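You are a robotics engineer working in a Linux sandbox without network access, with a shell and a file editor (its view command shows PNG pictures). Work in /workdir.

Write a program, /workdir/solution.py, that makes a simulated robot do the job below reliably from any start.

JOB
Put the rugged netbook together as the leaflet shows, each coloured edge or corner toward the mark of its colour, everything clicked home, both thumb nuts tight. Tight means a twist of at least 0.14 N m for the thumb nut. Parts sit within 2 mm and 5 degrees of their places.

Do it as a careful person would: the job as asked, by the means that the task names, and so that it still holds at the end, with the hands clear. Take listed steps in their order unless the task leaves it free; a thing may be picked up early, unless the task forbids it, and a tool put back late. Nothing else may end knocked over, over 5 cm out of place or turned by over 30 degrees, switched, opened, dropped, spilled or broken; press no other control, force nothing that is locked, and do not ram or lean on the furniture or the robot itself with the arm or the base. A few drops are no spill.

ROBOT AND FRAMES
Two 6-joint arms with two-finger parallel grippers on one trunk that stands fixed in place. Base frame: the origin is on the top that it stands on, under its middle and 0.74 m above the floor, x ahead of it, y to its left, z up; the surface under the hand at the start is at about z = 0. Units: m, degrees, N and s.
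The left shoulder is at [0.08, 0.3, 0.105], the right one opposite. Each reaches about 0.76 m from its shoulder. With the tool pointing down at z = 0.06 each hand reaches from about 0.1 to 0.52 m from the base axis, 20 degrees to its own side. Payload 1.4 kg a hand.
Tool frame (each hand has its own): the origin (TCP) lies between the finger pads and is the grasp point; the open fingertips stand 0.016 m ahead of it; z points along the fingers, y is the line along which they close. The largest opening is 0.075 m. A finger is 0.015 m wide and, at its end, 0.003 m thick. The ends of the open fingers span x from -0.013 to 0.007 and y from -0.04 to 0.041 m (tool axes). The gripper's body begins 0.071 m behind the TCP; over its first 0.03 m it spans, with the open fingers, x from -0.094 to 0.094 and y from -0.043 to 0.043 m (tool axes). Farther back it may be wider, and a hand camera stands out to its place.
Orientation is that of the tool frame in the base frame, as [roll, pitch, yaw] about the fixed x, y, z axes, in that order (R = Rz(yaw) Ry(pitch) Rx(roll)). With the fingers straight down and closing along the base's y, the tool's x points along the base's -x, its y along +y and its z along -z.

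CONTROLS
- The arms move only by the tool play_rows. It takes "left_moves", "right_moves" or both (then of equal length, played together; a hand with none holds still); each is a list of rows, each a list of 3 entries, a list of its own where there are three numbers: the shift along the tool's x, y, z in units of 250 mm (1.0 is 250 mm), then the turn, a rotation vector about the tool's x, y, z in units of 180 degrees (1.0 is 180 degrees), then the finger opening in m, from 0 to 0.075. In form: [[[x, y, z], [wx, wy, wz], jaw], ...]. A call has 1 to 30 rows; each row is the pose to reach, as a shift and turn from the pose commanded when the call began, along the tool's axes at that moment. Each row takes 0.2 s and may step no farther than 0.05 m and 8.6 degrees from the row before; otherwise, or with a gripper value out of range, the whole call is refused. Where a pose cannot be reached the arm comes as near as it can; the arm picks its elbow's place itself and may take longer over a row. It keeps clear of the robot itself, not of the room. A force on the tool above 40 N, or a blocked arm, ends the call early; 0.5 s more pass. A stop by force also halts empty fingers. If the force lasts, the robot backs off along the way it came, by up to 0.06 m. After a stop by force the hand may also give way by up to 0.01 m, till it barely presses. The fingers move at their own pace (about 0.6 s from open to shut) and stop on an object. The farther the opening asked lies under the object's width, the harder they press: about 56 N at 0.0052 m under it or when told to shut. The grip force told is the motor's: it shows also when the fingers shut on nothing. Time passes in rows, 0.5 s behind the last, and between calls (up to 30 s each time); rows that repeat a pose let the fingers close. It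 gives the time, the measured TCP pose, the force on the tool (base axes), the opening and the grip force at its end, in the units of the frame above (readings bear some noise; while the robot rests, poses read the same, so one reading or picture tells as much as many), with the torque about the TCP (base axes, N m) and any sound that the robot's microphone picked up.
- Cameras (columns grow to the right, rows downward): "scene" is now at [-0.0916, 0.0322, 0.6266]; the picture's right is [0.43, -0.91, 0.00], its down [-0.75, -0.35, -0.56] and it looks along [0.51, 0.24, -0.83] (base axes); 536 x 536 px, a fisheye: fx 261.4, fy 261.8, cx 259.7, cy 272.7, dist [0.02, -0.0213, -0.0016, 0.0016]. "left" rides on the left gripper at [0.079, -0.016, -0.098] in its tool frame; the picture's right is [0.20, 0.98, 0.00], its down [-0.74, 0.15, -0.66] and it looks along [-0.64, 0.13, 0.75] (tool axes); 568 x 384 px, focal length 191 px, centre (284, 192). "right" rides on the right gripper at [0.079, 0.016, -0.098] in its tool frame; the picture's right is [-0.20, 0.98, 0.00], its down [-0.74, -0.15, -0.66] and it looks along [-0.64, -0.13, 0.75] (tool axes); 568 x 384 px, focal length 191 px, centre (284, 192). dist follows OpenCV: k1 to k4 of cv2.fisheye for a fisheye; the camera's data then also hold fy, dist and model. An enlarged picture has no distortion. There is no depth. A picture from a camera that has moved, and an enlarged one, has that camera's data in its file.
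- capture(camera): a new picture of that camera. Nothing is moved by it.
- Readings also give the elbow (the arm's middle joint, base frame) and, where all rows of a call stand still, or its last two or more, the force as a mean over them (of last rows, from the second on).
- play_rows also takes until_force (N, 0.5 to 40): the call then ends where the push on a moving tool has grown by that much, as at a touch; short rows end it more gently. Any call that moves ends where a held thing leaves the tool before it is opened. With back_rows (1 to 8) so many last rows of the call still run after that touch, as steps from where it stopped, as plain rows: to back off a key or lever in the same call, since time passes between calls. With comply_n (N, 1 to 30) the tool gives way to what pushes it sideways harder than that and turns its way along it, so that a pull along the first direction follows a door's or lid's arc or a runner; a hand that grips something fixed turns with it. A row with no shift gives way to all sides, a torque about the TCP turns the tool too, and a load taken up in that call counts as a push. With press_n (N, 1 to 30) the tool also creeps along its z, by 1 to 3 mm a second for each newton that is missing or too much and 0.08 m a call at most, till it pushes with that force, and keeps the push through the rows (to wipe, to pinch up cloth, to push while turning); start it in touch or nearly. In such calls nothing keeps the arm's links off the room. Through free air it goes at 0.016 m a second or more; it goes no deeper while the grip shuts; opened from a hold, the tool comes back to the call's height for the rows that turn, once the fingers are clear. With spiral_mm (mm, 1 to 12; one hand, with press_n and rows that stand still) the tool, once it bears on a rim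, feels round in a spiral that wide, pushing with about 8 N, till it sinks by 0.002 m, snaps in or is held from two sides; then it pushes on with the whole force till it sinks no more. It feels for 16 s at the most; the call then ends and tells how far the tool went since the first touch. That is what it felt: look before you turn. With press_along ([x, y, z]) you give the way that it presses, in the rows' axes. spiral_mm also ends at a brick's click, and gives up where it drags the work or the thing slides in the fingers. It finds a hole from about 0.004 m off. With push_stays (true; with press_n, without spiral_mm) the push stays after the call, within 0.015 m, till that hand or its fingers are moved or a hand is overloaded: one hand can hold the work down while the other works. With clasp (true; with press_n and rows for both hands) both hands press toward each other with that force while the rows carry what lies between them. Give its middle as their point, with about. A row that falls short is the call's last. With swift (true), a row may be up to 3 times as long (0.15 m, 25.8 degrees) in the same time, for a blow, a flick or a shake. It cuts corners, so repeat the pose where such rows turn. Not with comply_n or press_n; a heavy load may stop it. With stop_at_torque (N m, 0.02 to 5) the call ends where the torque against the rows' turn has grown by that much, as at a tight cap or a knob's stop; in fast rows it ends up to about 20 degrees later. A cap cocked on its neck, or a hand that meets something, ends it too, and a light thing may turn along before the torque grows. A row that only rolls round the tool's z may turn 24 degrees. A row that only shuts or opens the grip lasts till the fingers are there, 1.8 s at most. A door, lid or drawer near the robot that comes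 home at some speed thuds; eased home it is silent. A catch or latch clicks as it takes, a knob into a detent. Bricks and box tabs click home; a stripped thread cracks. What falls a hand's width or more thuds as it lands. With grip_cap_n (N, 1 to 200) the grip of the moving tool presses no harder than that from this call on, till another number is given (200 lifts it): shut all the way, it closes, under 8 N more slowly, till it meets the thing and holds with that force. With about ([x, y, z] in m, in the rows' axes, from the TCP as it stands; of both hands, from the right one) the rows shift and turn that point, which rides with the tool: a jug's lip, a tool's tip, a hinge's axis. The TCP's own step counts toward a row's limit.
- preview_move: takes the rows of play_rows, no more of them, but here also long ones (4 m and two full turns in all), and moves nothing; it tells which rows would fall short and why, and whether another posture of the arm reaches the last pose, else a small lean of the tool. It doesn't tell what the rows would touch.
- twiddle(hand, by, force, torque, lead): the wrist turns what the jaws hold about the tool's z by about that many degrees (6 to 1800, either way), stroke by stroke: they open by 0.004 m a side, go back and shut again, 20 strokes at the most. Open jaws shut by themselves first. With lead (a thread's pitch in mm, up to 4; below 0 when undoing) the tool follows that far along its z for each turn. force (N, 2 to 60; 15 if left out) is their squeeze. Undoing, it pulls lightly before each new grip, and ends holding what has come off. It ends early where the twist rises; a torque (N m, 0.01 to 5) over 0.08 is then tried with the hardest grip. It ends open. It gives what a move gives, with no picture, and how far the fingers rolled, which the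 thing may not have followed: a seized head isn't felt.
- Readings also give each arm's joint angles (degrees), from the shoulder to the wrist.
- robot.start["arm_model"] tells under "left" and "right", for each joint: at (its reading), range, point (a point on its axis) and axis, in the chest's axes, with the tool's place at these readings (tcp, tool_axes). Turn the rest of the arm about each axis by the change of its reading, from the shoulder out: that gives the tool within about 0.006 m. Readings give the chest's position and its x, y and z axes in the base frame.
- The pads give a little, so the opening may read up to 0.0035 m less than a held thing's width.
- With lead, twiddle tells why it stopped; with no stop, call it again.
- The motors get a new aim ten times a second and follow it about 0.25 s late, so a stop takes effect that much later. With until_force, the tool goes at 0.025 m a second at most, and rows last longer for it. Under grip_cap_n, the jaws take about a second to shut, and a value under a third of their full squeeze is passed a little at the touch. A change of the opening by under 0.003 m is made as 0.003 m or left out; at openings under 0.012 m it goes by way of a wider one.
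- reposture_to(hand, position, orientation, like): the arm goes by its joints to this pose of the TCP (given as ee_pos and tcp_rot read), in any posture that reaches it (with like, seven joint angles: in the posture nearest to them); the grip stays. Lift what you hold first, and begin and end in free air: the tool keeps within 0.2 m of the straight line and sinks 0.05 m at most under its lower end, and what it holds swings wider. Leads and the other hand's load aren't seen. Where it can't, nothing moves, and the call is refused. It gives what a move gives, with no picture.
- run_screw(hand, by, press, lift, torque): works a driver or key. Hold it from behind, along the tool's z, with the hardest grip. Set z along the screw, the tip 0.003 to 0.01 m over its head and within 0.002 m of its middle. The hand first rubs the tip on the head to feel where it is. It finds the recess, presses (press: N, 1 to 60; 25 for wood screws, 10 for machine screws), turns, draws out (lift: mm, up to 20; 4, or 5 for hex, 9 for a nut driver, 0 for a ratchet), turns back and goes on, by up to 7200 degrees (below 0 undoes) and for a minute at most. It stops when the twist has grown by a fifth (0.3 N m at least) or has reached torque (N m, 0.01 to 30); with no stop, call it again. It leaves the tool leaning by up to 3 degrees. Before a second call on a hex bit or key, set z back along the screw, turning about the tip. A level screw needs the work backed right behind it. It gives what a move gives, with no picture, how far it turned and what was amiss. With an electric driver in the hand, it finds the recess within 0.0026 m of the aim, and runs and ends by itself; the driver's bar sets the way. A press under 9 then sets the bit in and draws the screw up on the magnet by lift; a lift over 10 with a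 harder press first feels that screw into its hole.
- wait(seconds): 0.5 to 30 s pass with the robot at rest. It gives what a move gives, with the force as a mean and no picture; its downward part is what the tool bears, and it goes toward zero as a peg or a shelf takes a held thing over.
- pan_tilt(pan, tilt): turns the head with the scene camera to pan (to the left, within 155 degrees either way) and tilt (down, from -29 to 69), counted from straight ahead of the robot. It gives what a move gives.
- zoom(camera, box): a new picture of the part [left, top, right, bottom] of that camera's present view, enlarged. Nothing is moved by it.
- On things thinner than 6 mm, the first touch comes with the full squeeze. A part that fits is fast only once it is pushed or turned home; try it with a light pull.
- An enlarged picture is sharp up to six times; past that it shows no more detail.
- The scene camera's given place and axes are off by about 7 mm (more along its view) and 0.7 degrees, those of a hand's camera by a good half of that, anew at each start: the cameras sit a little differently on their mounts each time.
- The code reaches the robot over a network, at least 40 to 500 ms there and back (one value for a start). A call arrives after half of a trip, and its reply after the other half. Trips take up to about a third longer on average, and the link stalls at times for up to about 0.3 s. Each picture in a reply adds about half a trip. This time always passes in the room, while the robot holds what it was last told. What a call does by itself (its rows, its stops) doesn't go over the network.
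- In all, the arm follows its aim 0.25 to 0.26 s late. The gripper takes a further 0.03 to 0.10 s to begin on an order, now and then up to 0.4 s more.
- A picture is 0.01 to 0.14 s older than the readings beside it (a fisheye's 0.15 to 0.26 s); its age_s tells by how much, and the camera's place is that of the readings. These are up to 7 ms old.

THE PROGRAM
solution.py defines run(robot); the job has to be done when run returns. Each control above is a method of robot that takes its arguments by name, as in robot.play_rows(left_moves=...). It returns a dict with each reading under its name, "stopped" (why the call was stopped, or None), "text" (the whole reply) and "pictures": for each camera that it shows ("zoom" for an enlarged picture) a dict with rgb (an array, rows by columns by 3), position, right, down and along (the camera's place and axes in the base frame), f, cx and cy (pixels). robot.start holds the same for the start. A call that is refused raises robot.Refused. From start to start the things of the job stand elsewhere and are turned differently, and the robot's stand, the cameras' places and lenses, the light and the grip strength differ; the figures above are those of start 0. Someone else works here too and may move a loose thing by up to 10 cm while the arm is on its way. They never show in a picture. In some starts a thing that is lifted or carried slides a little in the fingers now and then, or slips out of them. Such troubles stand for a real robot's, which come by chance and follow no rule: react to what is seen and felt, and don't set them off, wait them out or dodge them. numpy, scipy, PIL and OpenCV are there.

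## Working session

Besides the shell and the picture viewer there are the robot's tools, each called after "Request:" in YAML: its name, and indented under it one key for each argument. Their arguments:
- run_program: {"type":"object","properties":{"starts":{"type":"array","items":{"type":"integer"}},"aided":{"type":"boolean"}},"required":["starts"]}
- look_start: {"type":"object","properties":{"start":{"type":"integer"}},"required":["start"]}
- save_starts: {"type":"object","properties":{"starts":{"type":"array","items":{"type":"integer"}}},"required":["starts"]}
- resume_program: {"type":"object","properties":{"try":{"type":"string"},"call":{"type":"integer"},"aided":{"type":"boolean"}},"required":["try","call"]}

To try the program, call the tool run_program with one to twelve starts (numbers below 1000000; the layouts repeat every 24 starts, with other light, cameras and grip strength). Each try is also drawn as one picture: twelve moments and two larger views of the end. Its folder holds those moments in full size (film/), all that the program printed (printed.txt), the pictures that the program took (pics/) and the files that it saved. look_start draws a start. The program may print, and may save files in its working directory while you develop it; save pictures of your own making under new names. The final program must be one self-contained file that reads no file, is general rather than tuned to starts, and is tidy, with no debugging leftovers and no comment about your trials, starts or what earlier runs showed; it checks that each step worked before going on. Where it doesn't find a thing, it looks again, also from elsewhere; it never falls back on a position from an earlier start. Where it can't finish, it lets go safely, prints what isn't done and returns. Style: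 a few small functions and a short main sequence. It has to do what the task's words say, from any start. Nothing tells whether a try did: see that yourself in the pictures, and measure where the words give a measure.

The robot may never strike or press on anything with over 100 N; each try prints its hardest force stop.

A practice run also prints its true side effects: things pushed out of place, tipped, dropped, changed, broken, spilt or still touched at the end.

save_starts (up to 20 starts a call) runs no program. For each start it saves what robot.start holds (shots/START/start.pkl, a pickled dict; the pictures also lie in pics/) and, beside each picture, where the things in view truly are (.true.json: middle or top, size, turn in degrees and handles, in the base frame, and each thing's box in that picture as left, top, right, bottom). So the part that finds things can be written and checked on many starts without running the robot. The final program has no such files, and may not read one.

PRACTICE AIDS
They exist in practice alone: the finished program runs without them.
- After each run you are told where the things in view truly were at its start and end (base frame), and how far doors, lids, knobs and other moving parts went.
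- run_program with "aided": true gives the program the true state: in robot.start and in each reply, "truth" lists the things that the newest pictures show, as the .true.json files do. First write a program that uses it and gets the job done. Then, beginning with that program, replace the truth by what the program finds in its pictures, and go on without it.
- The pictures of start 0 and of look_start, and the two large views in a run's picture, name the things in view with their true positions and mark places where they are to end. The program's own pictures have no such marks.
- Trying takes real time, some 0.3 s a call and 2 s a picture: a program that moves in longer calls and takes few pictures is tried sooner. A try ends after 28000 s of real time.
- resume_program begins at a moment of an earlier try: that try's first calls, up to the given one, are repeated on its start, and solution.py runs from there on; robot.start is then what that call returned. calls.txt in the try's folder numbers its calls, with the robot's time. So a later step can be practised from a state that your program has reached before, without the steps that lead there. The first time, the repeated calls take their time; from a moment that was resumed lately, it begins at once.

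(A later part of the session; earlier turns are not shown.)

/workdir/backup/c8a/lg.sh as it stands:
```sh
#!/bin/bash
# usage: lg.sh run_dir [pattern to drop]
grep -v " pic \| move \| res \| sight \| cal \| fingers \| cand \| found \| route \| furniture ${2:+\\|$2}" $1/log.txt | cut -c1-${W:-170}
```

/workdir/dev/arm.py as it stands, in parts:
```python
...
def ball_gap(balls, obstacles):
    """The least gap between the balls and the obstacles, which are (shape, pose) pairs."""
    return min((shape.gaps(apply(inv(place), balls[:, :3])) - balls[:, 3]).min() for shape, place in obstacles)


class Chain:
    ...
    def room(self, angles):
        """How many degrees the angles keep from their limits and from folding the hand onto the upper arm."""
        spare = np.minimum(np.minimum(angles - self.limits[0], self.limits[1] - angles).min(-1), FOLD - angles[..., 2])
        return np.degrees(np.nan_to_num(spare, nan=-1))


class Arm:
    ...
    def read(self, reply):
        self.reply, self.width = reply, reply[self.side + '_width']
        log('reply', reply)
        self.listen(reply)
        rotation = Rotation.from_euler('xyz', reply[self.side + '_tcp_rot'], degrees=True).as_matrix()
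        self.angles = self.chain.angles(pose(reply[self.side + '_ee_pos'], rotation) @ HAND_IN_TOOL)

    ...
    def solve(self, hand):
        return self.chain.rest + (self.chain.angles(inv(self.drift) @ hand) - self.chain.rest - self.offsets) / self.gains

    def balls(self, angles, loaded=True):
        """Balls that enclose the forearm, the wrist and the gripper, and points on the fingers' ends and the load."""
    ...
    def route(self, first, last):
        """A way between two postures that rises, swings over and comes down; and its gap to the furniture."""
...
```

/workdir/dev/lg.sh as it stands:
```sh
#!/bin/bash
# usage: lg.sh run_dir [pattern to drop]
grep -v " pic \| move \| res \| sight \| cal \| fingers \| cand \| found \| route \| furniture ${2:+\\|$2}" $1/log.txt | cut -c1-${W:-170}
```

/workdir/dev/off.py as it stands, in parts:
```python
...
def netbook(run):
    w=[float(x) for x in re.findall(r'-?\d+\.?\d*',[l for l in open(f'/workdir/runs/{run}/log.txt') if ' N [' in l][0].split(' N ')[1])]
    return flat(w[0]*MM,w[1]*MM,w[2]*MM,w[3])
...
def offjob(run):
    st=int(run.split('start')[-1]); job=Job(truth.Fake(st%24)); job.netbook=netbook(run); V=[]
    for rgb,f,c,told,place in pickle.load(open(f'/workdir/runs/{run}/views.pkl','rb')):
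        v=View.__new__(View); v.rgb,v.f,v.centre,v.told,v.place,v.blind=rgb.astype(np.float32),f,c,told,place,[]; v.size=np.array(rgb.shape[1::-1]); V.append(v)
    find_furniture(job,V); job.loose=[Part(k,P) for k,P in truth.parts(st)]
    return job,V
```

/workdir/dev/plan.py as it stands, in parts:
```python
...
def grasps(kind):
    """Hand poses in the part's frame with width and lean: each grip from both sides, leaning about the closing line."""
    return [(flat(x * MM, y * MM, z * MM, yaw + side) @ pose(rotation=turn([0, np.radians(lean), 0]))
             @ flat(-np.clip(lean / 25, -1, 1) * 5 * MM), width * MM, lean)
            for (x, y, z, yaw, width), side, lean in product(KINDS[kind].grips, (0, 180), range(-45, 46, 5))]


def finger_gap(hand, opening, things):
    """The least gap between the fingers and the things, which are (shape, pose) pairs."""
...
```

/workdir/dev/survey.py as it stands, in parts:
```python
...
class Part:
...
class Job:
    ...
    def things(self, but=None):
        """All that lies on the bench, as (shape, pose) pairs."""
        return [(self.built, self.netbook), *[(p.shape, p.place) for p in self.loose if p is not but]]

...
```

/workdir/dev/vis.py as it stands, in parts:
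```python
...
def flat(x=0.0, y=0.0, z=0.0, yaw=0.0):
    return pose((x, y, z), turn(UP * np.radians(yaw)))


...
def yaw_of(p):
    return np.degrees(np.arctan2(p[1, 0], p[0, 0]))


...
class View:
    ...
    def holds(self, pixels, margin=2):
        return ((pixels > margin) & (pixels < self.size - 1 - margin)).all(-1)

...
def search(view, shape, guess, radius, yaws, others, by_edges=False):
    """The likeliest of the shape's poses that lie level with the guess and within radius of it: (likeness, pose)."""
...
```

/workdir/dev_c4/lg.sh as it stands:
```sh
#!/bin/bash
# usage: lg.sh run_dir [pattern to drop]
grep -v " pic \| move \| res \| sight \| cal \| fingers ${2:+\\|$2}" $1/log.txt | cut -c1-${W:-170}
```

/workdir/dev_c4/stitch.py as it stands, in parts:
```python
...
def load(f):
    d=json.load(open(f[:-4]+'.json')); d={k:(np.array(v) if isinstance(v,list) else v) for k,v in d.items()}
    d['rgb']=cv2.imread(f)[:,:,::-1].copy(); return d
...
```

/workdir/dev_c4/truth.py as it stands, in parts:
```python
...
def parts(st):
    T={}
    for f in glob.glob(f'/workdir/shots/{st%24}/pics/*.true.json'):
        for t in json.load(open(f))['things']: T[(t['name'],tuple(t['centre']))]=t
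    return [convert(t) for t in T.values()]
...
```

View /workdir/start0/pics/000_scene.png

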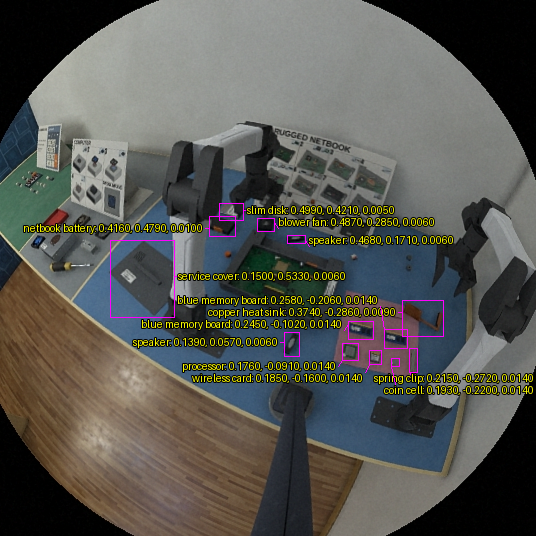

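```bash
cd /workdir && cat dev/truth.py dev/t_choose.py; ls runs/022_start0; W=170 dev/lg.sh runs/022_start0 " align \| register \| regauge \| search \| misfit \| direct \| TW \| sweep \|^TRUTH" | tail -90
```

```text
import sys; sys.path.insert(0,'/workdir/dev')
from shapes import *
import json,glob,pickle
NAMES={'processor':'processor','blower fan':'fan','copper heat sink':'heat sink','slim disk':'disk','charging inlet':'inlet','speaker':'speaker','service cover':'cover','spring clip':'clip','blue memory board':'memory','wireless card':'wireless card','coin cell':'coin cell','netbook battery':'battery','rubber foot':'foot','thumb nut':'nut'}
def convert(t):
    k=NAMES[t['name']]; c=t['centre']; z=max(t['foot_top_z'][0],0)
    P=flat(c[0],c[1],z,t['yaw'])
    if k=='clip': P=P@flat(yaw=30.26)
    if k=='heat sink': P=flat(c[0],c[1],max(c[2]-.003,0.),t['yaw'])@flat(.0363,.015)
    return k,P
def parts(st):
    T={}
    for f in glob.glob(f'/workdir/shots/{st%24}/pics/*.true.json'):
        for t in json.load(open(f))['things']: T[(t['name'],tuple(t['centre']))]=t
    return [convert(t) for t in T.values()]
class Fake:
    def __init__(s,st): s.start=pickle.load(open(f'/workdir/shots/{st}/start.pkl','rb'))
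from off import *
import sys
for run in sys.argv[1:]:
    job,V=offjob(run); t=time.time(); line=[]
    for seat in SEATS:
        try:
            a,b,part=choose(job,seat); end=b.hand@inv(b.grasp)
            direct=HULL.gaps(apply(inv(job.netbook),end[None,:3,3])*[1,1,0])[0]<0
            line.append(f'{seat.kind[:4]}:{a.arm.side[0]}{"" if direct else "*"}{a.strain:.0f}+{b.strain:.0f}')
        except Mishap as e:
            line.append(seat.kind+':NONE'); part=next((p for p in job.loose if p.kind==seat.kind),None)
            if part is None: part=Part(seat.kind,np.eye(4)); job.loose.append(part)
        job.finish(seat,part)
    print(run,' '.join(line),'%.0fs'%(time.time()-t))
calls.txt
film
film.png
log.txt
ov
pics
printed.txt
solution.py
texts.txt
views.pkl
712/884 CHECK cover 0.34 1.23 False
712/884 push left [-0.25  1.42  3.36 -5.22  0.09  0.01] 1.53 70.25
720/892 pressed 10.00 [-1.92, 0.8, 11.45] False [290.05 146.17  50.91]
722/895 pressed 20.00 [-1.79, 0.58, 20.35] False [289.15 146.27  48.76]
723/897 pressed 32.00 [-1.37, 0.94, 31.18] False [287.24 147.22  45.49]
724/900 PUSHED 1.33 [-1.92  0.28  1.31 -0.01 -0.05 -0.5 ] False
728/905 inspect cover 0.91 [ 0.08  0.1   0.17 -0.13 -0.17 -0.02]
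728 TRUE cover [289. 150.  44.] -90.0 tilt 0 [0.038, 0.05] mine [290.3 145.9  39.8]
728/905 TESTPRESS cover False
728/906 ===== battery left 47.40 strain 1.49 2.28 lean 0.00
735/912 locate battery 0.66 [-24.22  -5.     1.38   0.13   0.21   0.86] [415.71 500.08   1.35]
735 TRUE battery [402. 544.  10.] -88.0 tilt 0 [0.0, 0.02] mine [415.7 500.1   1.4]
738/915 locate battery 0.74 [-1.9  -0.21 -0.39  0.19  0.13  0.19] [415.5  501.98   0.97]
738 TRUE battery [402. 544.  10.] -88.0 tilt 0 [0.0, 0.02] mine [415.5 502.    1. ]
738/916 ===== battery left 47.40 strain 2.27 2.24 lean 5.00
752/928 locate battery 0.95 [-25.58   0.99  -0.11  -0.04   0.34   0.46] [416.38 527.57   0.99]
752 TRUE battery [402. 544.  10.] -88.0 tilt 0 [0.0, 0.02] mine [416.4 527.6   1. ]
752/929 ===== battery left 47.40 strain 2.55 2.27 lean 0.00
767/942 locate battery 0.93 [-0.66 -0.43 -1.16 -0.08 -0.41 -0.94] [415.94 528.24  -0.16]
767 TRUE battery [402. 544.  10.] -88.0 tilt 0 [0.0, 0.02] mine [415.9 528.2  -0.2]
776/949 gripped [-0.25 -0.19  0.95 -0.18  0.   -0.08] 47.60 47.40 55.70
785 TRUE battery [397. 155.  66.] -89.0 tilt 1 [0.055, 0.077] mine [397.6 146.8  55.8]
791 TRUE battery [397. 153.  52.] -89.0 tilt 0 [0.042, 0.063] mine [396.8 145.5  42.2]
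805/995 touch 5.99 depth 10.30
807/998 sunk 1.47
807 TRUE battery [398. 153.  40.] -89.0 tilt 5 [0.02, 0.059] mine [397.6 145.5  31.4]
807/1000 SEATED 0 0.85 4.86 10.30
810/1004 pressed 10.00 [-2.28, 1.05, 8.2] False [398.83 145.27  44.88]
812/1006 pressed 15.00 [-4.35, 1.79, 13.39] False [398.84 145.71  44.58]
813/1009 pressed 20.00 [-5.39, 1.41, 18.85] False [398.88 146.26  44.06]
814/1011 pressed 26.00 [-4.0, 1.04, 22.84] False [397.39 146.76  38.97]
816/1013 pressed 32.00 [-4.95, 1.49, 28.82] False [396.24 147.6   36.12]
820/1021 inspect battery 0.69 [ 0.61  0.97  0.09  0.22 -0.85  0.03]
820 TRUE battery [398. 153.  39.] -89.0 tilt 5 [0.02, 0.058] mine [399.  144.2  20.6]
820/1021 CHECK battery 1.16 0.55 False
820/1022 push left [  0.49   1.58   2.58  -6.18  -0.25 -15.63] 1.69 60.97
830/1033 pressed 10.00 [-2.35, 0.75, 12.49] False [398.12 145.03  48.19]
832/1034 pressed 15.00 [-1.96, 0.39, 17.68] False [398.11 144.88  47.58]
833/1037 pressed 20.00 [-2.01, 0.22, 23.57] False [397.68 145.63  46.57]
834/1039 pressed 26.00 [-2.93, 0.29, 26.63] False [395.59 146.21  41.48]
836/1041 pressed 32.00 [-3.36, 0.83, 34.05] False [395.58 146.45  40.78]
837.1 REPLY {'stopped': 'stopped in row 4 (left hand): the arm was blocked (hand on something outside); the commanded pose is now the measured one', 'stopped in row 4 (le
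838/1044 MISHAP the left arm was stopped: stopped in row 4 (left hand): the arm was blocked (hand on something outside); the commanded pose is now the measured one
851/1061 netbook [ 0.22  0.3   0.    0.    0.   -0.03]
851/1061 CHECK battery 1.16 0.55 False
851/1061 push left [-16.76  63.21  -4.9   33.1   -0.7   92.34] 1.42 60.97
865/1072 inspect battery 0.66 [-1.63 -2.17  1.86  0.05  1.29  0.03]
865 TRUE battery [398. 152.  39.] -89.0 tilt 5 [0.02, 0.058] mine [396.9 145.9  22.4]
876/1084 pressed 10.00 [-3.31, 0.93, 12.02] False [399.73 145.4   47.39]
877/1086 pressed 15.00 [-3.04, 1.25, 16.96] False [399.59 145.35  46.87]
879/1087 pressed 20.00 [-2.12, 0.41, 22.59] False [399.43 145.91  45.84]
880/1089 pressed 26.00 [-3.08, 0.4, 26.03] False [397.09 146.91  40.55]
881/1091 pressed 32.00 [-4.02, 0.87, 33.23] False [397.18 147.24  39.54]
882.7 REPLY {'stopped': 'stopped in row 4 (left hand): the arm was blocked (hand on something outside); the commanded pose is now the measured one', 'stopped in row 4 (le
884/1094 MISHAP the left arm was stopped: stopped in row 4 (left hand): the arm was blocked (hand on something outside); the commanded pose is now the measured one
896/1112 netbook [ 0.24  0.3   0.    0.    0.   -0.04]
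896/1112 CHECK battery 1.64 2.19 False
896/1112 push left [-17.1   63.21  -5.49  33.08  -0.    92.84] 1.42 60.70
910/1123 inspect battery 0.66 [-0.53  1.77  1.02 -0.34  0.02  0.48]
910 TRUE battery [398. 152.  39.] -89.0 tilt 5 [0.02, 0.058] mine [398.6 146.4  23.4]
920/1134 pressed 10.00 [-1.42, 0.36, 11.67] False [401.23 146.18  49.31]
921/1136 pressed 15.00 [-2.37, 0.46, 17.01] False [401.09 146.7   48.69]
923/1138 pressed 20.00 [-3.37, 0.44, 21.85] False [401.06 147.04  48.17]
924/1140 pressed 26.00 [-3.11, 0.02, 26.09] False [398.75 148.3   42.46]
926/1142 pressed 32.00 [-3.26, 0.64, 33.03] False [398.3  147.56  41.64]
926.9 REPLY {'stopped': 'stopped in row 4 (left hand): the arm was blocked (hand on something outside); the commanded pose is now the measured one', 'stopped in row 4 (le
928/1145 MISHAP the left arm was stopped: stopped in row 4 (left hand): the arm was blocked (hand on something outside); the commanded pose is now the measured one
941/1160 netbook [ 0.26  0.29  0.    0.    0.   -0.05]
941/1160 GAVE UP stop
941/1174 ===== foot left 18.00 strain 2.54 3.27 lean 5.00
967/1188 locate foot 0.99 [-4.39 -4.3  -0.26  0.2  -0.08  0.  ] [322.66 328.25  -0.26]
967 TRUE foot [320. 336.   7.] -8.0 tilt 0 [0.0, 0.013] mine [322.7 328.2  -0.3]
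978/1197 gripped [-0.    1.5  -1.15  0.29  0.37  0.26] 14.00 18.00 55.90
986 TRUE foot [224. 289.  69.] -56.0 tilt 0 [0.062, 0.075] mine [226.5 285.7  61.4]
989 TRUE foot [224. 287.  55.] -56.0 tilt 3 [0.047, 0.062] mine [227.7 284.   46.9]
997/1229 touch -0.47 depth 3.10
997 TRUE foot [222. 287.  46.] -56.0 tilt 1 [0.039, 0.052] mine [224.7 284.1  38.1]
997/1231 SEATED 0 0.51 -0.69 3.10
1001/1236 inspect foot 0.83 [-0.14  0.29 -0.06 -0.11 -0.67  0.  ]
1001 TRUE foot [222. 287.  46.] -56.0 tilt 0 [0.039, 0.052] mine [225.  284.1  38.2]
1001/1236 CHECK foot 0.33 -0.06 False
1001/1237 push left [-0.37  0.64  1.77 -3.34 -2.    0.38] 2.20 42.06
1008/1245 pressed 10.00 [-1.36, 0.21, 10.24] False [226.86 282.91  50.52]
1009.1 REPLY {'heard': 'snap'}
1009/1247 pressed 15.00 [-1.66, 0.1, 16.04] True [226.51 283.21  50.11]
1010/1249 PUSHED 0.67 [ 0.5  -0.69 -0.28  0.27  0.44 -0.04] True
1014/1253 inspect foot 0.96 [ 0.01  0.05 -1.32 -0.06  0.47 -0.  ]
1014 TRUE foot [222. 287.  45.] -56.0 tilt 0 [0.038, 0.051] mine [225.  284.1  36.9]
1014/1253 CHECK foot 0.36 -1.38 True
1021/1258 END
```

```bash
cd /workdir && python - <<'E'
import json,glob
seen=set()
for f in glob.glob('shots/0/pics/*.true.json'):
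    d=json.load(open(f))
    for t in d['things']:
        if t['name'] not in seen:
            seen.add(t['name']); print({k:v for k,v in t.items() if k!='box'})
    print([k for k in d])
E
ls runs/022_start0/ov | tail -40; ls tmp | head -60; cat runs/022_start0/printed.txt | tail; grep -h "TRUE battery" runs/022_start{8,18}/log.txt | cut -c1-150
```

```text
{'name': 'processor', 'centre': [0.176, -0.091, 0.014], 'size': [0.035, 0.035, 0.003], 'yaw': 7.0, 'tilt': 0, 'foot_top_z': [0.012, 0.015]}
{'name': 'blower fan', 'centre': [0.487, 0.285, 0.006], 'size': [0.05, 0.05, 0.011], 'yaw': 106.0, 'tilt': 0, 'foot_top_z': [0.0, 0.011]}
{'name': 'copper heat sink', 'centre': [0.374, -0.286, 0.009], 'size': [0.134, 0.071, 0.011], 'yaw': 82.0, 'tilt': 3, 'foot_top_z': [0.0, 0.018]}
{'name': 'slim disk', 'centre': [0.499, 0.421, 0.005], 'size': [0.054, 0.078, 0.009], 'yaw': 0.0, 'tilt': 0, 'foot_top_z': [0.0, 0.009]}
{'name': 'charging inlet', 'centre': [0.479, -0.025, 0.006], 'size': [0.014, 0.016, 0.012], 'yaw': -136.0, 'tilt': 0, 'foot_top_z': [0.0, 0.012]}
{'name': 'speaker', 'centre': [0.139, 0.057, 0.006], 'size': [0.056, 0.016, 0.012], 'yaw': -3.0, 'tilt': 0, 'foot_top_z': [0.0, 0.012]}
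{'name': 'service cover', 'centre': [0.15, 0.533, 0.006], 'size': [0.25, 0.164, 0.012], 'yaw': -101.0, 'tilt': 0, 'foot_top_z': [0.0, 0.012]}
{'name': 'spring clip', 'centre': [0.215, -0.272, 0.014], 'size': [0.062, 0.043, 0.003], 'yaw': -23.0, 'tilt': 0, 'foot_top_z': [0.012, 0.015]}
{'name': 'blue memory board', 'centre': [0.245, -0.102, 0.014], 'size': [0.068, 0.03, 0.004], 'yaw': -83.0, 'tilt': 0, 'foot_top_z': [0.012, 0.016]}
{'name': 'wireless card', 'centre': [0.185, -0.16, 0.014], 'size': [0.03, 0.027, 0.003], 'yaw': -83.0, 'tilt': 0, 'foot_top_z': [0.012, 0.015]}
{'name': 'coin cell', 'centre': [0.193, -0.22, 0.014], 'size': [0.02, 0.02, 0.003], 'yaw': -83.0, 'tilt': 0, 'foot_top_z': [0.012, 0.015]}
{'name': 'netbook battery', 'centre': [0.416, 0.479, 0.01], 'size': [0.206, 0.048, 0.02], 'yaw': -90.0, 'tilt': 0, 'foot_top_z': [0.0, 0.02]}
{'name': 'rubber foot', 'centre': [0.32, 0.336, 0.007], 'size': [0.018, 0.018, 0.013], 'yaw': -8.0, 'tilt': 0, 'foot_top_z': [0.0, 0.013]}
['time_s', 'things']
['time_s', 'things']
['time_s', 'things']
019_held.jpg
020_held.jpg
021_held.jpg
022_held.jpg
023_held.jpg
024_held.jpg
025_inspect.jpg
026_inspect.jpg
027_inspect.jpg
028_inspect.jpg
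029_locate.jpg
030_locate.jpg
031_held.jpg
032_held.jpg
033_held.jpg
034_inspect.jpg
035_inspect.jpg
036_locate.jpg
037_held.jpg
038_held.jpg
039_held.jpg
040_inspect.jpg
041_inspect.jpg
042_inspect.jpg
043_locate.jpg
044_locate.jpg
045_locate.jpg
046_locate.jpg
047_held.jpg
048_held.jpg
049_held.jpg
050_inspect.jpg
051_inspect.jpg
052_inspect.jpg
053_locate.jpg
054_held.jpg
055_held.jpg
056_held.jpg
057_inspect.jpg
058_inspect.jpg
C006.pkl
C006b.pkl
P006.pkl
V006.pkl
a.txt
b.txt
cal009.pkl
ch3.pkl
cycle.pkl
f0a.png
f0b.png
f1a.png
f1b.png
insp.pkl
m0.png
m1.png
nets.pkl
rum.pkl
v0.png
v1.png
v2.png
v3.png
v4.png
v5.png
v6.png
v7.png
v8.png
v9.png
inlet: the left arm was stopped: stopped in row 4 (left hand): the arm was blocked (hand on something outside); the commanded pose is now the measured one
inlet: the left arm was stopped: stopped in row 4 (left hand): the arm was blocked (hand on something outside); the commanded pose is now the measured one
inlet: the left arm was stopped: stopped in row 4 (left hand): the arm was blocked (hand on something outside); the commanded pose is now the measured one
battery: the left arm was stopped: stopped in row 4 (left hand): the arm was blocked (hand on something outside); the commanded pose is now the measured one
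battery: the left arm was stopped: stopped in row 4 (left hand): the arm was blocked (hand on something outside); the commanded pose is now the measured one
battery: the left arm was stopped: stopped in row 4 (left hand): the arm was blocked (hand on something outside); the commanded pose is now the measured one
1196 TRUE battery [464. 405.  10.] -91.0 tilt 0 [0.0, 0.02] mine [464.4 450.8   1.5]
1201 TRUE battery [464. 405.  10.] -91.0 tilt 0 [0.0, 0.02] mine [462.2 401.5  -1.8]
1214 TRUE battery [464. 405.  10.] -91.0 tilt 0 [0.0, 0.02] mine [465.8 406.4  -1.5]
1228 TRUE battery [393. 145.  67.] -90.0 tilt 0 [0.057, 0.077] mine [394.6 143.9  56.4]
1231 TRUE battery [395. 153.  49.] -90.0 tilt 1 [0.038, 0.06] mine [396.4 150.9  38.7]
1251 TRUE battery [396. 152.  48.] -90.0 tilt 0 [0.038, 0.058] mine [397.  150.   37.4]
1254 TRUE battery [394. 153.  58.] -90.0 tilt 1 [0.047, 0.069] mine [394.7 151.7  47.8]
1257 TRUE battery [395. 152.  54.] -90.0 tilt 1 [0.043, 0.065] mine [395.9 150.6  43.9]
1105 TRUE battery [411. 432.  10.] -91.0 tilt 0 [0.0, 0.02] mine [403.  436.1  -0.4]
1125 TRUE battery [395. 149.  63.] -90.0 tilt 1 [0.052, 0.075] mine [389.5 152.7  52.9]
1129 TRUE battery [396. 151.  52.] -90.0 tilt 1 [0.041, 0.064] mine [390.6 154.1  41.5]
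1141 TRUE battery [397. 152.  39.] -90.0 tilt 5 [0.02, 0.058] mine [391.2 155.4  28.2]
1156 TRUE battery [397. 152.  39.] -90.0 tilt 5 [0.02, 0.058] mine [392.1 155.1  22.9]
1215 TRUE battery [397. 152.  39.] -90.0 tilt 5 [0.02, 0.058] mine [389.9 154.2  24.8]
1270 TRUE battery [397. 151.  39.] -90.0 tilt 5 [0.02, 0.058] mine [390.2 155.   25.8]
```

```bash
cd /workdir && python dev/mont.py runs/022_start0/ov/04[7-9]_held.jpg runs/022_start0/ov/05[0-2]_inspect.jpg -s 0.9 && ls -la tmp/m0.png; cat dev/mont.py; cat dev/t_bat.py
```

```text
-rw-r--r-- 1 agent agent 1213339 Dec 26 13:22 tmp/m0.png
import sys,glob
from PIL import Image, ImageDraw
def mont(fs,out,cols=3,rot=False,gain=1.0,scale=1):
    ims=[Image.open(f).convert('RGB') for f in fs]
    if scale!=1: ims=[i.resize((int(i.width*scale),int(i.height*scale)),Image.LANCZOS) for i in ims]
    w=max(i.width for i in ims);h=max(i.height for i in ims)
    rows=(len(ims)+cols-1)//cols
    M=Image.new('RGB',(w*cols,h*rows))
    for k,(i,f) in enumerate(zip(ims,fs)):
        if rot: i=i.rotate(180)
        if gain!=1: i=i.point(lambda v:min(255,int(255*(v/255)**(1/gain))))
        ImageDraw.Draw(i).text((2,2),f.split('/')[-1],fill=(255,255,0))
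        M.paste(i,(w*(k%cols),h*(k//cols)))
    M.save(out)
if __name__=='__main__':
    import argparse
    a=argparse.ArgumentParser(); a.add_argument('fs',nargs='+'); a.add_argument('-o',default='/workdir/tmp/m0.png'); a.add_argument('-c',type=int,default=3); a.add_argument('-r',action='store_true'); a.add_argument('-g',type=float,default=1); a.add_argument('-s',type=float,default=1)
    a=a.parse_args(); mont(a.fs,a.o,a.c,a.r,a.g,a.s)
from main import *
from tools import draw
import json
from PIL import Image
def pic(path):
    d=json.load(open(path[:-4]+'.json')); d['rgb']=np.array(Image.open(path).convert('RGB')); return d
d=pic('/workdir/runs/021_start8/pics/241_zoom.png'); print({k:v for k,v in d.items() if k!='rgb'})
N=flat(.2891,.14958,.0235,-89.94); ims=[]
for name in ('241_zoom','254_left'):
    v=View(pic(f'/workdir/runs/021_start8/pics/{name}.png')); v.blind=[]
    best=max((fit([v],NETBOOK,inv(v.told)@N,spread(15,4),reaches=(10,8,6,4,2,1,1),start=inv(v.told)@N@flat(x,y,z)) for x,y,z in product((-.012,0,.012),repeat=3)),key=lambda f:f[1])
    net=best[0]; print(best[1])
    seat=net@SEATS[15].place
    fits=[fit([v],SHAPES['battery'],seat,spread(15,(20,5,5)),reaches=(4,3,2,1,.6),start=seat@pose((0,y,z),turn([np.radians(t),0,0]))) for y,z,t in product((0,.004),(0,.003,.006,.009),(0,-7,-14,-21))]
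    fits.sort(key=lambda f:-f[1])
    for f in fits[:3]: print(f[1],between(seat,f[0])*U)
    ims.append(draw(v,[(SHAPES['battery'],fits[0][0]),(NETBOOK,net)],s=1.5 and 2))
cv2.imwrite('/workdir/tmp/m0.png',cv2.resize(np.hstack(ims),None,fx=.8,fy=.8))
```

View /workdir/tmp/m0.png

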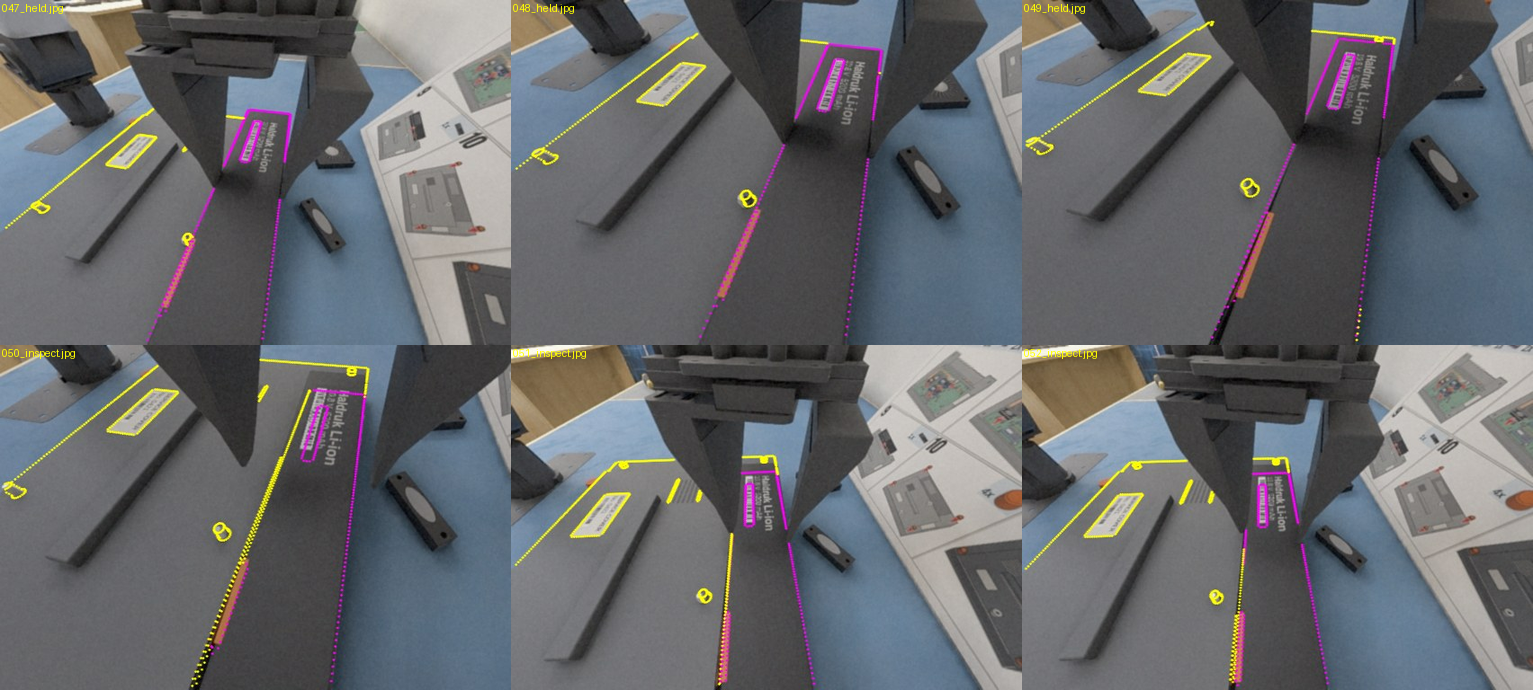

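```bash
cd /workdir && for r in runs/021_start* runs/022_start*; do echo $r; grep -B3 " CHECK " $r/log.txt | grep " TRUE \| misfit \| CHECK " | grep -v battery | awk '/TRUE/{t=$0; sub(/.*\] -?[0-9.]+ tilt/,"tilt",t); sub(/mine.*/,"",t)} /misfit/{m=$0; sub(/.*misfit/,"",m)} /CHECK/{c=$0; sub(/.*CHECK/,"",c); print c, m, t; t=""}' | grep -v "memory\|foot\|coin\|wireless\|clip" | cut -c1-130; done; grep -h TESTPRESS runs/022*/log.txt
```

```text
runs/021_start0
 speaker 0.69 -0.29 False  [-0.08  0.67 -0.5   0.95 -0.27 -0.04] 
 speaker 0.61 0.19 False  [-0.26 -0.5   0.04 -0.71  0.26  0.22] 
 disk 0.64 0.20 False  [-0.26 -0.57  0.07  0.13 -0.36 -0.03] 
runs/021_start1
runs/021_start18
 cover 0.83 0.04 False  [-0.17  0.8  -0.14 -0.01  0.29 -0.02] 
runs/021_start8
 fan 0.70 -0.35 False  [-0.14  0.66 -0.42  0.25 -0.12  0.11] 
 processor 0.46 0.56 False  [-0.43  0.09  0.42  0.89  0.02  0.13] 
runs/022_start0
 speaker 0.65 -0.30 False  [-0.52  0.39 -0.58  1.27 -0.29 -0.02] tilt 0 [0.023, 0.035] 
 inlet 1.27 1.34 False  [  0.25  -1.14   0.36 -13.93  -2.76  -1.36] tilt 16 [0.023, 0.039] 
 inlet 2.53 1.73 False  [  0.28  -2.41   0.74 -13.89  -3.2   -1.52] 
 inlet 2.03 2.19 False  [  0.08  -1.99   1.17 -14.33  -3.11  -0.51] 
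 disk 0.44 0.12 False  [-0.18 -0.35  0.01  0.23 -0.23  0.11] tilt 0 [0.023, 0.032] 
 cover 1.78 1.80 False  [ 1.12 -0.96  1.68 -0.19  0.02 -0.51] tilt 0 [0.038, 0.05] 
 cover 0.34 1.23 False  [ 0.02  0.18  1.12  0.18  0.04 -0.26] tilt 0 [0.038, 0.05] 
runs/022_start1
 fan 0.36 -0.37 False  [-0.17  0.31 -0.55  0.34 -0.6   0.01] tilt 0 [0.023, 0.034] 
 processor 1.43 1.50 False  [-1.32 -0.04  0.97  0.74  3.32  0.69] tilt 4 [0.025, 0.03] 
 heat sink 0.44 -0.98 False  [ 0.32  0.26 -1.04  0.07 -0.25  0.09] tilt 0 [0.023, 0.034] 
 inlet 1.15 -1.81 False  [-0.47  1.04 -1.91  0.96 -1.22  0.08] tilt 0 [0.023, 0.035] 
 inlet 1.73 -2.57 False  [-0.64  1.6  -2.73  1.41 -1.63 -0.11] tilt 0 [0.023, 0.035] 
 inlet 1.95 -2.80 False  [-0.79  1.77 -2.96  1.61 -1.48 -0.18] tilt 0 [0.023, 0.035] 
runs/022_start18
 processor 0.31 -0.14 False  [ 0.3   0.02 -0.19  0.32 -0.17  0.08] tilt 0 [0.025, 0.028] 
 heat sink 0.30 -0.76 False  [-0.14  0.11 -0.83  0.24 -0.18 -0.47] tilt 0 [0.023, 0.034] 
 inlet 1.03 -0.79 False  [-0.84  0.03 -0.93 -0.47 -1.86 -2.68] tilt 16 [0.023, 0.039] 
 inlet 1.03 -0.79 False  [-0.84  0.03 -0.93 -0.47 -1.86 -2.68] 
 inlet 0.81 -0.79 False  [ 0.56 -0.45 -0.92 -0.6  -1.71 -1.32] 
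runs/022_start8
 processor 0.29 0.25 False  [-0.22  0.05  0.08  1.01 -0.32  0.41] tilt 0 [0.025, 0.028] 
 heat sink 1.02 0.07 False  [-0.1  -0.9   0.04 -0.1  -0.12  0.45] tilt 0 [0.023, 0.034] 
381/495 TESTPRESS speaker False
641/796 TESTPRESS disk False
728/905 TESTPRESS cover False
671/824 TESTPRESS processor False
802/968 TESTPRESS heat sink False
```

```bash
cd /workdir/dev && cat > t_fan.py <<'E'
from off import *
job,V=offjob('022_start18')
seat=SEATS[0]; part=[p for p in job.loose if p.kind=='fan'][0]
print(part.place[:3,3],yaw_of(part.place),job.furniture[2][1][:3,3])
starts=holds(job.arms,'fan',part.place,job.things(part),8*MM)
ends=holds(job.arms,'fan',job.netbook@seat.place,job.things(part),3*MM,lift=2.3*MM)
G=grasps('fan')
for k,h in starts.items(): print(k,G[k[1]][2],round(h.strain,1),np.degrees(h.arm.solve(h.hand)),h.arm.route(h.arm.ready,h.arm.solve(h.hand))[0], k in ends)
print([(k[0][0],k[1],G[k[1]][2]) for k in ends])
arm=job.arms[0]
for n,(g,w,lean) in enumerate(G):
  for t in (0,180):
    hand=part.place@flat(yaw=t)@g; a=arm.solve(hand)
    if arm.chain.room(a)>0 and n<38+19:
        b=arm.balls(a,False)[:-2]
        print(n,lean,t,np.degrees(a).round(),round(float(arm.chain.room(a)),1),round(float(arm.chain.room(arm.solve(flat(z=.02)@hand))),1),round(ball_gap(b,arm.furniture)*1e3),round((b[:,2]-b[:,3]).min()*1e3),round(finger_gap(hand,w+.008,job.things(part))*1e3,1))
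E
python t_fan.py
```

```text
Traceback (most recent call last):
  File "/workdir/dev/t_fan.py", line 3, in <module>
    seat=SEATS[0]; part=[p for p in job.loose if p.kind=='fan'][0]
                        ~~~~~~~~~~~~~~~~~~~~~~~~~~~~~~~~~~~~~~~^^^
IndexError: list index out of range
```

```bash
cd /workdir && for r in 0 18 1; do echo $r; W=150 dev/lg.sh runs/022_start$r " align \| search \| direct \| TW \| sweep \|^TRUTH\| register " | awk '/===== inlet/{p=1} p{print; n++} n>27{exit}' | cut -c1-130 | grep -v "pressed"; done; grep -n " found fan\| fan " runs/022_start18/log.txt | grep -v cand | head -5 | cut -c1-150; grep " found " runs/022_start18/log.txt | wc -l
```

```text
0
381/496 ===== inlet left 13.80 strain 4.18 4.18 lean 20.00
388/503 locate inlet 0.93 [ 3.88  4.9  -1.95  0.41 -0.04  1.15] [480.99 -34.95  -1.95]
388 TRUE inlet [479. -25.   6.] -136.0 tilt 0 [0.0, 0.012] mine [481.  -35.   -1.9]
396/509 gripped [ 0.62  0.52 -1.13 -0.57  0.54  0.16] 13.10 13.80 56.30
404/521 regauge 0.85 [-0.34 -3.49  3.25 -0.22 -0.03 -0.02]
404 TRUE inlet [349.  60.  57.] -91.0 tilt 1 [0.051, 0.063] mine [351.1  55.1  50.5]
411/532 regauge 0.71 [-0.1  -0.08  0.36  1.1  -0.03 -0.02]
411 TRUE inlet [353.  57.  40.] -91.0 tilt 2 [0.034, 0.047] mine [354.5  52.5  34.2]
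421/546 touch 2.32 depth -1.30
424/549 eased 3.34
424/551 regauge 0.81 [-0.04  0.37 -0.18  1.38 -0.04  0.  ]
424 TRUE inlet [353.  57.  39.] -91.0 tilt 2 [0.033, 0.045] mine [354.7  52.7  32.7]
424/551 misfit [ 0.59  0.16  3.16  2.79 -0.65  0.  ]
424/551 SEATED 0 0.61 3.36 -1.30
426/555 regauge 0.79 [ 0.04 -0.34  0.06 -0.65  0.01  0.01]
426 TRUE inlet [349.  60.  46.] -91.0 tilt 1 [0.04, 0.052] mine [351.1  55.5  39.9]
430/560 regauge 0.84 [-0.08  0.56 -0.26  0.66 -0.04 -0.01]
430 TRUE inlet [352.  57.  38.] -91.0 tilt 1 [0.032, 0.044] mine [354.5  52.3  31.5]
439/572 touch -0.02 depth 0.20
439/574 regauge 0.91 [-0.1   0.5  -0.35  1.01 -0.03 -0.02]
439 TRUE inlet [352.  57.  35.] -90.0 tilt 0 [0.029, 0.041] mine [354.5  53.   27.7]
439/574 misfit [ 0.33 -0.01 -0.34  2.07 -0.21 -0.1 ]
439/574 SEATED 1 0.34 -0.20 0.20
18
822/1163 ===== inlet left 13.80 strain 2.36 2.04 lean 10.00
840/1174 locate inlet 0.99 [ 0.81 -2.8  -4.1  -0.51 -0.22  1.31] [497.84 387.92  -4.1 ]
840 TRUE inlet [504. 386.   6.] 74.0 tilt 0 [0.0, 0.012] mine [497.8 387.9  -4.1]
858/1185 gripped [ 0.39  1.98  2.16  0.19 -0.25 -0.02] 12.90 13.80 50.10
884/1214 laid [ 0.2  -3.26 -1.28 -1.73 -0.62  0.5 ]
888/1218 ===== inlet left 13.80 strain 2.57 2.86 lean 0.00
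901/1227 locate inlet 0.92 [ 0.39  3.66 -1.62  0.4  -0.48  0.15] [153.14   3.22  -1.62]
901 TRUE inlet [154.   5.   6.] -91.0 tilt 0 [0.0, 0.012] mine [153.1   3.2  -1.6]
915/1237 gripped [-0.82  0.93 -1.86  0.71  0.28 -0.14] 12.90 13.80 50.10
923/1245 regauge 0.92 [-0.26 -1.37  2.19 -0.03 -0.05 -0.  ]
923 TRUE inlet [353.  63.  58.] -90.0 tilt 1 [0.052, 0.064] mine [349.8  66.4  50.1]
928/1252 regauge 1.00 [-0.26 -0.11  0.55  1.02 -0.1   0.03]
928 TRUE inlet [353.  57.  42.] -90.0 tilt 1 [0.036, 0.048] mine [350.3  61.3  34.9]
938/1262 touch -0.94 depth 1.70
938/1263 regauge 0.91 [-0.09  0.05 -0.09 -0.09 -0.04  0.01]
938 TRUE inlet [352.  59.  33.] -91.0 tilt 1 [0.027, 0.039] mine [348.9  62.7  25.8]
938/1263 misfit [-0.98 -0.9  -0.74 -0.01 -0.36 -0.18]
938/1263 SEATED 0 1.34 -0.72 1.70
953/1279 inspect inlet 0.77 [-0.84  0.03 -0.93 -0.47 -1.86 -2.68]
953 TRUE inlet [353.  59.  31.] -90.0 tilt 16 [0.023, 0.039] mine [349.8  62.5  22.6]
953/1279 misfit [-0.84  0.03 -0.93 -0.47 -1.86 -2.68]
953/1279 CHECK inlet 1.03 -0.79 False
953/1280 push left [-0.09 -1.52  4.43 -5.46  0.8   0.32] 2.58 62.47
1
682/923 ===== inlet left 13.80 strain 1.73 2.76 lean 5.00
695/934 locate inlet 0.91 [ 1.46  1.71 -2.2  -0.42  0.01  0.88] [409.45 139.26  -2.2 ]
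695 TRUE inlet [415. 134.   6.] 32.0 tilt 0 [0.0, 0.012] mine [409.5 139.3  -2.2]
704/941 gripped [-2.06  0.56 -1.71 -0.17  0.48  0.14] 12.90 13.80 51.80
729/970 laid [ 2.02  4.59 -2.31  2.24 -0.74  0.28]
732/974 ===== inlet left 13.80 strain 1.66 2.79 lean 0.00
745/984 locate inlet 0.92 [-0.56  0.89 -2.47  0.56 -0.14  0.45] [117.67   3.71  -2.47]
745 TRUE inlet [121.   6.   6.] 134.0 tilt 0 [0.0, 0.012] mine [117.7   3.7  -2.5]
755/991 gripped [-1.01 -0.61  0.24  0.03  0.14 -0.11] 12.90 13.80 52.10
768/1008 regauge 0.67 [-0.21 -0.92  2.35 -1.21 -0.04  0.  ]
768 TRUE inlet [303. 110.  55.] -90.0 tilt 1 [0.049, 0.061] mine [299.1 113.3  47.3]
775/1017 regauge 0.95 [-0.27 -0.22  0.86  2.04 -0.07 -0.01]
775 TRUE inlet [304. 108.  40.] -90.0 tilt 2 [0.033, 0.046] mine [299.7 112.2  33. ]
788/1033 touch 1.07 depth 4.20
788/1034 regauge 0.99 [-0.08  0.17 -0.13  1.01 -0.03 -0.01]
788 TRUE inlet [303. 107.  32.] -90.0 tilt 1 [0.026, 0.039] mine [299.1 111.3  25.6]
788/1034 misfit [ 0.14  0.08  1.62  0.49  0.28 -0.19]
788/1034 SEATED 0 0.18 1.66 4.20
802/1054 inspect inlet 0.98 [-0.47  1.04 -1.91  0.96 -1.22  0.08]
802 TRUE inlet [304. 108.  29.] -90.0 tilt 0 [0.023, 0.035] mine [300.  111.9  21.6]
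802/1055 misfit [-0.47  1.04 -1.91  0.96 -1.22  0.08]
802/1055 CHECK inlet 1.15 -1.81 False
802/1055 push left [ 0.1  -1.44  4.38 -5.52  0.32  0.03] 2.50 75.97
123:143/204 found fan 1.44 [608.33 461.05  -0.  ] 37.73
148:143/229 direct fan 4 62 None
149:143/273 MISHAP no way is found to bring the fan to its seat
155:188/315 direct fan 4 62 None
156:188/361 MISHAP no way is found to bring the fan to its seat
23
```

```bash
cd /workdir/dev && python - <<'E'
s=open('off.py').read()
s=s.replace("job.loose=[Part(k,P) for k,P in truth.parts(st)]","""job.loose=[]
    for l in open(f'/workdir/runs/{run}/log.txt'):
        if ' PREPARED' in l: break
        m=re.search(r' found ([a-z ]+) [\\d.]+ \\[(.*)\\] (.*)',l)
        if m: job.loose.append(Part(m[1],flat(*np.array(m[2].split(),float)*MM,float(m[3]))))""")
open('off.py','w').write(s)
E
python t_fan.py
```

```text
[ 0.61  0.46 -0.  ] 37.73 [0.54 0.16 0.  ]
('left', 2) -35 7.3 [  13.78   50.03   47.2  -129.84   13.47   20.  ] -0.005272586911916732 True
('left', 3) -30 6.8 [  14.47   56.43   33.62 -117.99   11.39   20.42] -0.0060622627735137935 True
('left', 21) -35 7.3 [  13.78   50.03   47.2  -129.84   13.47   20.  ] -0.005272586911916732 True
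('left', 22) -30 6.8 [  14.47   56.43   33.62 -117.99   11.39   20.42] -0.0060622627735137935 True
[('l', 0, -45), ('l', 1, -40), ('l', 2, -35), ('l', 3, -30), ('l', 4, -25), ('l', 5, -20), ('l', 6, -15), ('l', 7, -10), ('l', 8, -5), ('l', 9, 0), ('l', 10, 5), ('l', 11, 10), ('l', 12, 15), ('l', 13, 20), ('l', 14, 25), ('l', 15, 30), ('l', 16, 35), ('l', 19, -45), ('l', 20, -40), ('l', 21, -35), ('l', 22, -30), ('l', 23, -25), ('l', 24, -20), ('l', 25, -15), ('l', 26, -10), ('l', 27, -5), ('l', 28, 0), ('l', 29, 5), ('l', 30, 10), ('l', 31, 15), ('l', 32, 20), ('l', 33, 25), ('l', 34, 30), ('l', 35, 35), ('l', 42, -25), ('l', 43, -20), ('l', 44, -15), ('l', 45, -10), ('l', 46, -5), ('l', 47, 0), ('l', 48, 5), ('l', 49, 10), ('l', 50, 15), ('l', 51, 20), ('l', 52, 25), ('l', 61, -25), ('l', 62, -20), ('l', 63, -15), ('l', 64, -10), ('l', 65, -5), ('l', 66, 0), ('l', 67, 5), ('l', 68, 10), ('l', 69, 15), ('l', 70, 20), ('l', 71, 25), ('r', 1, -40), ('r', 2, -35), ('r', 20, -40), ('r', 21, -35)]
0 -45 0 [  12.   42.   67. -151.   18.   19.] 63.5 65.9 -2 -5 10.0
1 -40 0 [  13.   45.   58. -140.   16.   19.] 62.2 58.3 5 6 10.0
2 -35 0 [  14.   50.   47. -130.   13.   20.] 51.6 47.5 9 17 10.0
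3 -30 0 [  14.   56.   34. -118.   11.   20.] 39.7 34.9 10 22 10.0
4 -25 0 [  15.   70.    7. -100.    9.   21.] 18.5 -57.3 17 25 10.0
19 -45 180 [  12.   42.   67. -151.   18.   19.] 63.5 65.9 -2 -5 10.0
20 -40 180 [  13.   45.   58. -140.   16.   19.] 62.2 58.3 5 6 10.0
21 -35 180 [  14.   50.   47. -130.   13.   20.] 51.6 47.5 9 17 10.0
22 -30 180 [  14.   56.   34. -118.   11.   20.] 39.7 34.9 10 22 10.0
23 -25 180 [  15.   70.    7. -100.    9.   21.] 18.5 -57.3 17 25 10.0
55 40 0 [ 31.  77.   7. -89. -40.  98.] 11.0 -57.3 60 4 10.0
56 45 0 [ 32.  75.  14. -95. -45.  98.] 16.3 10.0 70 -6 10.0
```

```bash
cd /workdir && for r in runs/020_start* runs/021_start* runs/022_start*; do grep -B4 " CHECK " $r/log.txt | grep " TRUE \| misfit \| CHECK \| inspect " | grep -v battery | awk '/ inspect /{s=$0; sub(/\[.*/,"",s); sub(/.* inspect [a-z ]*/,"",s)} /TRUE/{t=$0; sub(/.*\] -?[0-9.]+ tilt/,"tilt",t); sub(/mine.*/,"",t)} /misfit/{m=$0; sub(/.*misfit/,"",m)} /CHECK/{c=$0; sub(/.*CHECK/,"",c); print c, m, s, t; t=""}' | grep "memory\|foot\|coin\|wireless\|clip" | cut -c1-130; done; grep -h " inspect " runs/022*/log.txt | grep -v " pic " | awk '{k=$3; s=($4+0>0)?$4:$5; a[k]=a[k]" "s} END{for(k in a) print k,a[k]}'; grep -n "pic.*inspect" runs/022_start1/log.txt | tail -4;  grep -n "pic.*inspect" runs/022_start18/log.txt | tail -8 | head -4
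```

```text
 foot 0.43 1.29 False  [ -0.32  -0.3    1.29  -2.09  -0.85 -90.11] 0.88  
 foot 0.77 0.97 True  [ -0.15  -0.75   0.97  -2.1   -0.08 -90.12] 0.93  
 foot 0.28 -0.46 False  [-0.1  -0.26 -0.46 -0.24  0.27 14.8 ] 0.98  
 foot 0.64 0.64 False  [ 0.36 -0.53  0.64  0.11  0.92 14.8 ] 0.97  
 foot 0.50 0.52 False  [ 0.3  -0.4   0.52  0.35  1.03 14.8 ] 0.96  
 coin cell 2.05 5.25 False  [ 0.29 -2.03  5.25 -1.92  1.27 89.74] 0.95  
 coin cell 3.03 3.57 True  [ 0.6  -2.97  3.57 -1.62  1.16 89.74] 0.93  
 wireless card 0.51 2.93 False  [ 0.25 -0.44  2.85 -0.51 -0.35 -0.02] 0.92  
 wireless card 1.61 2.67 False  [ 1.19 -1.06  2.52 -0.29 -1.05 -0.11] 0.83  
 wireless card 1.56 2.47 False  [ 1.14 -1.05  2.36 -0.07 -0.85 -0.09] 0.84  
 wireless card 0.37 1.08 True  [ 0.27 -0.21  1.01 -0.59 -0.07 -0.19] 0.96  
 memory 0.52 2.64 False  [ 0.19 -0.4   2.34  1.01 -0.02 -0.26] 0.91  
 memory 0.10 1.14 True  [ 0.    0.03  0.83  1.04  0.01 -0.25] 0.93  
 clip 0.60 -1.16 True  [   0.54   -0.09   -1.5     1.7    -1.34 -179.8 ] 0.87  
 foot 0.33 -0.06 False  [-0.29 -0.14 -0.06  0.44 -0.61 90.01] 0.83  tilt 0 [0.039, 0.052] 
 foot 0.36 -1.38 True  [-0.34 -0.11 -1.38  0.03 -0.29 90.01] 0.96  tilt 0 [0.038, 0.051] 
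 coin cell 0.75 1.54 False  [-0.39 -0.64  1.54  0.31 -0.33 60.  ] 1.00  tilt 0 [0.027, 0.03] 
 coin cell 0.99 1.22 True  [-0.41 -0.91  1.22  0.09  0.11 60.  ] 1.00  tilt 0 [0.026, 0.029] 
 coin cell 0.95 1.13 True  [-0.37 -0.87  1.13 -0.16  0.25 60.01] 1.00  tilt 0 [0.026, 0.029] 
 wireless card 0.39 1.86 False  [-0.03 -0.32  1.83  0.08  0.26  0.54] 0.94  tilt 0 [0.026, 0.03] 
 wireless card 0.88 1.71 True  [ 0.62 -0.59  1.66  0.12 -0.36 -0.12] 0.85  tilt 0 [0.025, 0.029] 
 wireless card 0.79 1.59 True  [ 0.55 -0.55  1.54  0.15 -0.36 -0.11] 0.84  tilt 0 [0.025, 0.029] 
 memory 0.75 3.55 False  [-0.72 -0.21  2.92  2.06  0.58 -0.01] 0.96  tilt 0 [0.026, 0.03] 
 memory 0.63 2.80 True  [-0.58 -0.25  2.07  2.26  0.98  0.  ] 0.96  tilt 0 [0.025, 0.029] 
 memory 0.63 2.80 True  [-0.57 -0.24  2.05  2.28  1.03  0.07] 0.95  tilt 0 [0.025, 0.029] 
 clip 0.94 2.13 True  [-0.9  -0.1   1.69  0.64  1.67 -0.13] 0.91  tilt 0 [0.033, 0.036] 
 clip 1.22 2.97 True  [-1.2  -0.16  2.4   0.96  2.11  0.03] 0.95  tilt 0 [0.033, 0.036] 
 clip 1.46 3.37 True  [-1.44 -0.21  2.74  1.11  2.33  0.04] 0.91  tilt 0 [0.033, 0.036] 
clip  0.91 0.95 0.91
coin  1.00 1.00 1.00
processor  0.80 0.79 0.78 0.79
battery  0.69 0.66 0.66 0.64 0.78 0.96
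heat  0.86 0.81 0.65 0.65
wireless  0.94 0.90 0.85 0.84
fan  0.85
foot  0.83 0.96
disk  1.00 1.00
inlet  0.99 0.96 0.93 0.79 0.98 0.99 0.99 0.92 0.77 0.95 0.95
speaker  0.80 0.82
memory  0.96 0.96 0.95
cover  0.85 0.90 0.91
742:802/1055 pic 52 inspect
762:824/1081 pic 53 inspect
782:846/1107 pic 54 inspect
799:873/1135 pic 55 inspect
210:317/528 pic 5 inspect
365:532/763 pic 16 inspect
647:953/1279 pic 35 inspect
676:998/1325 pic 36 inspect
```

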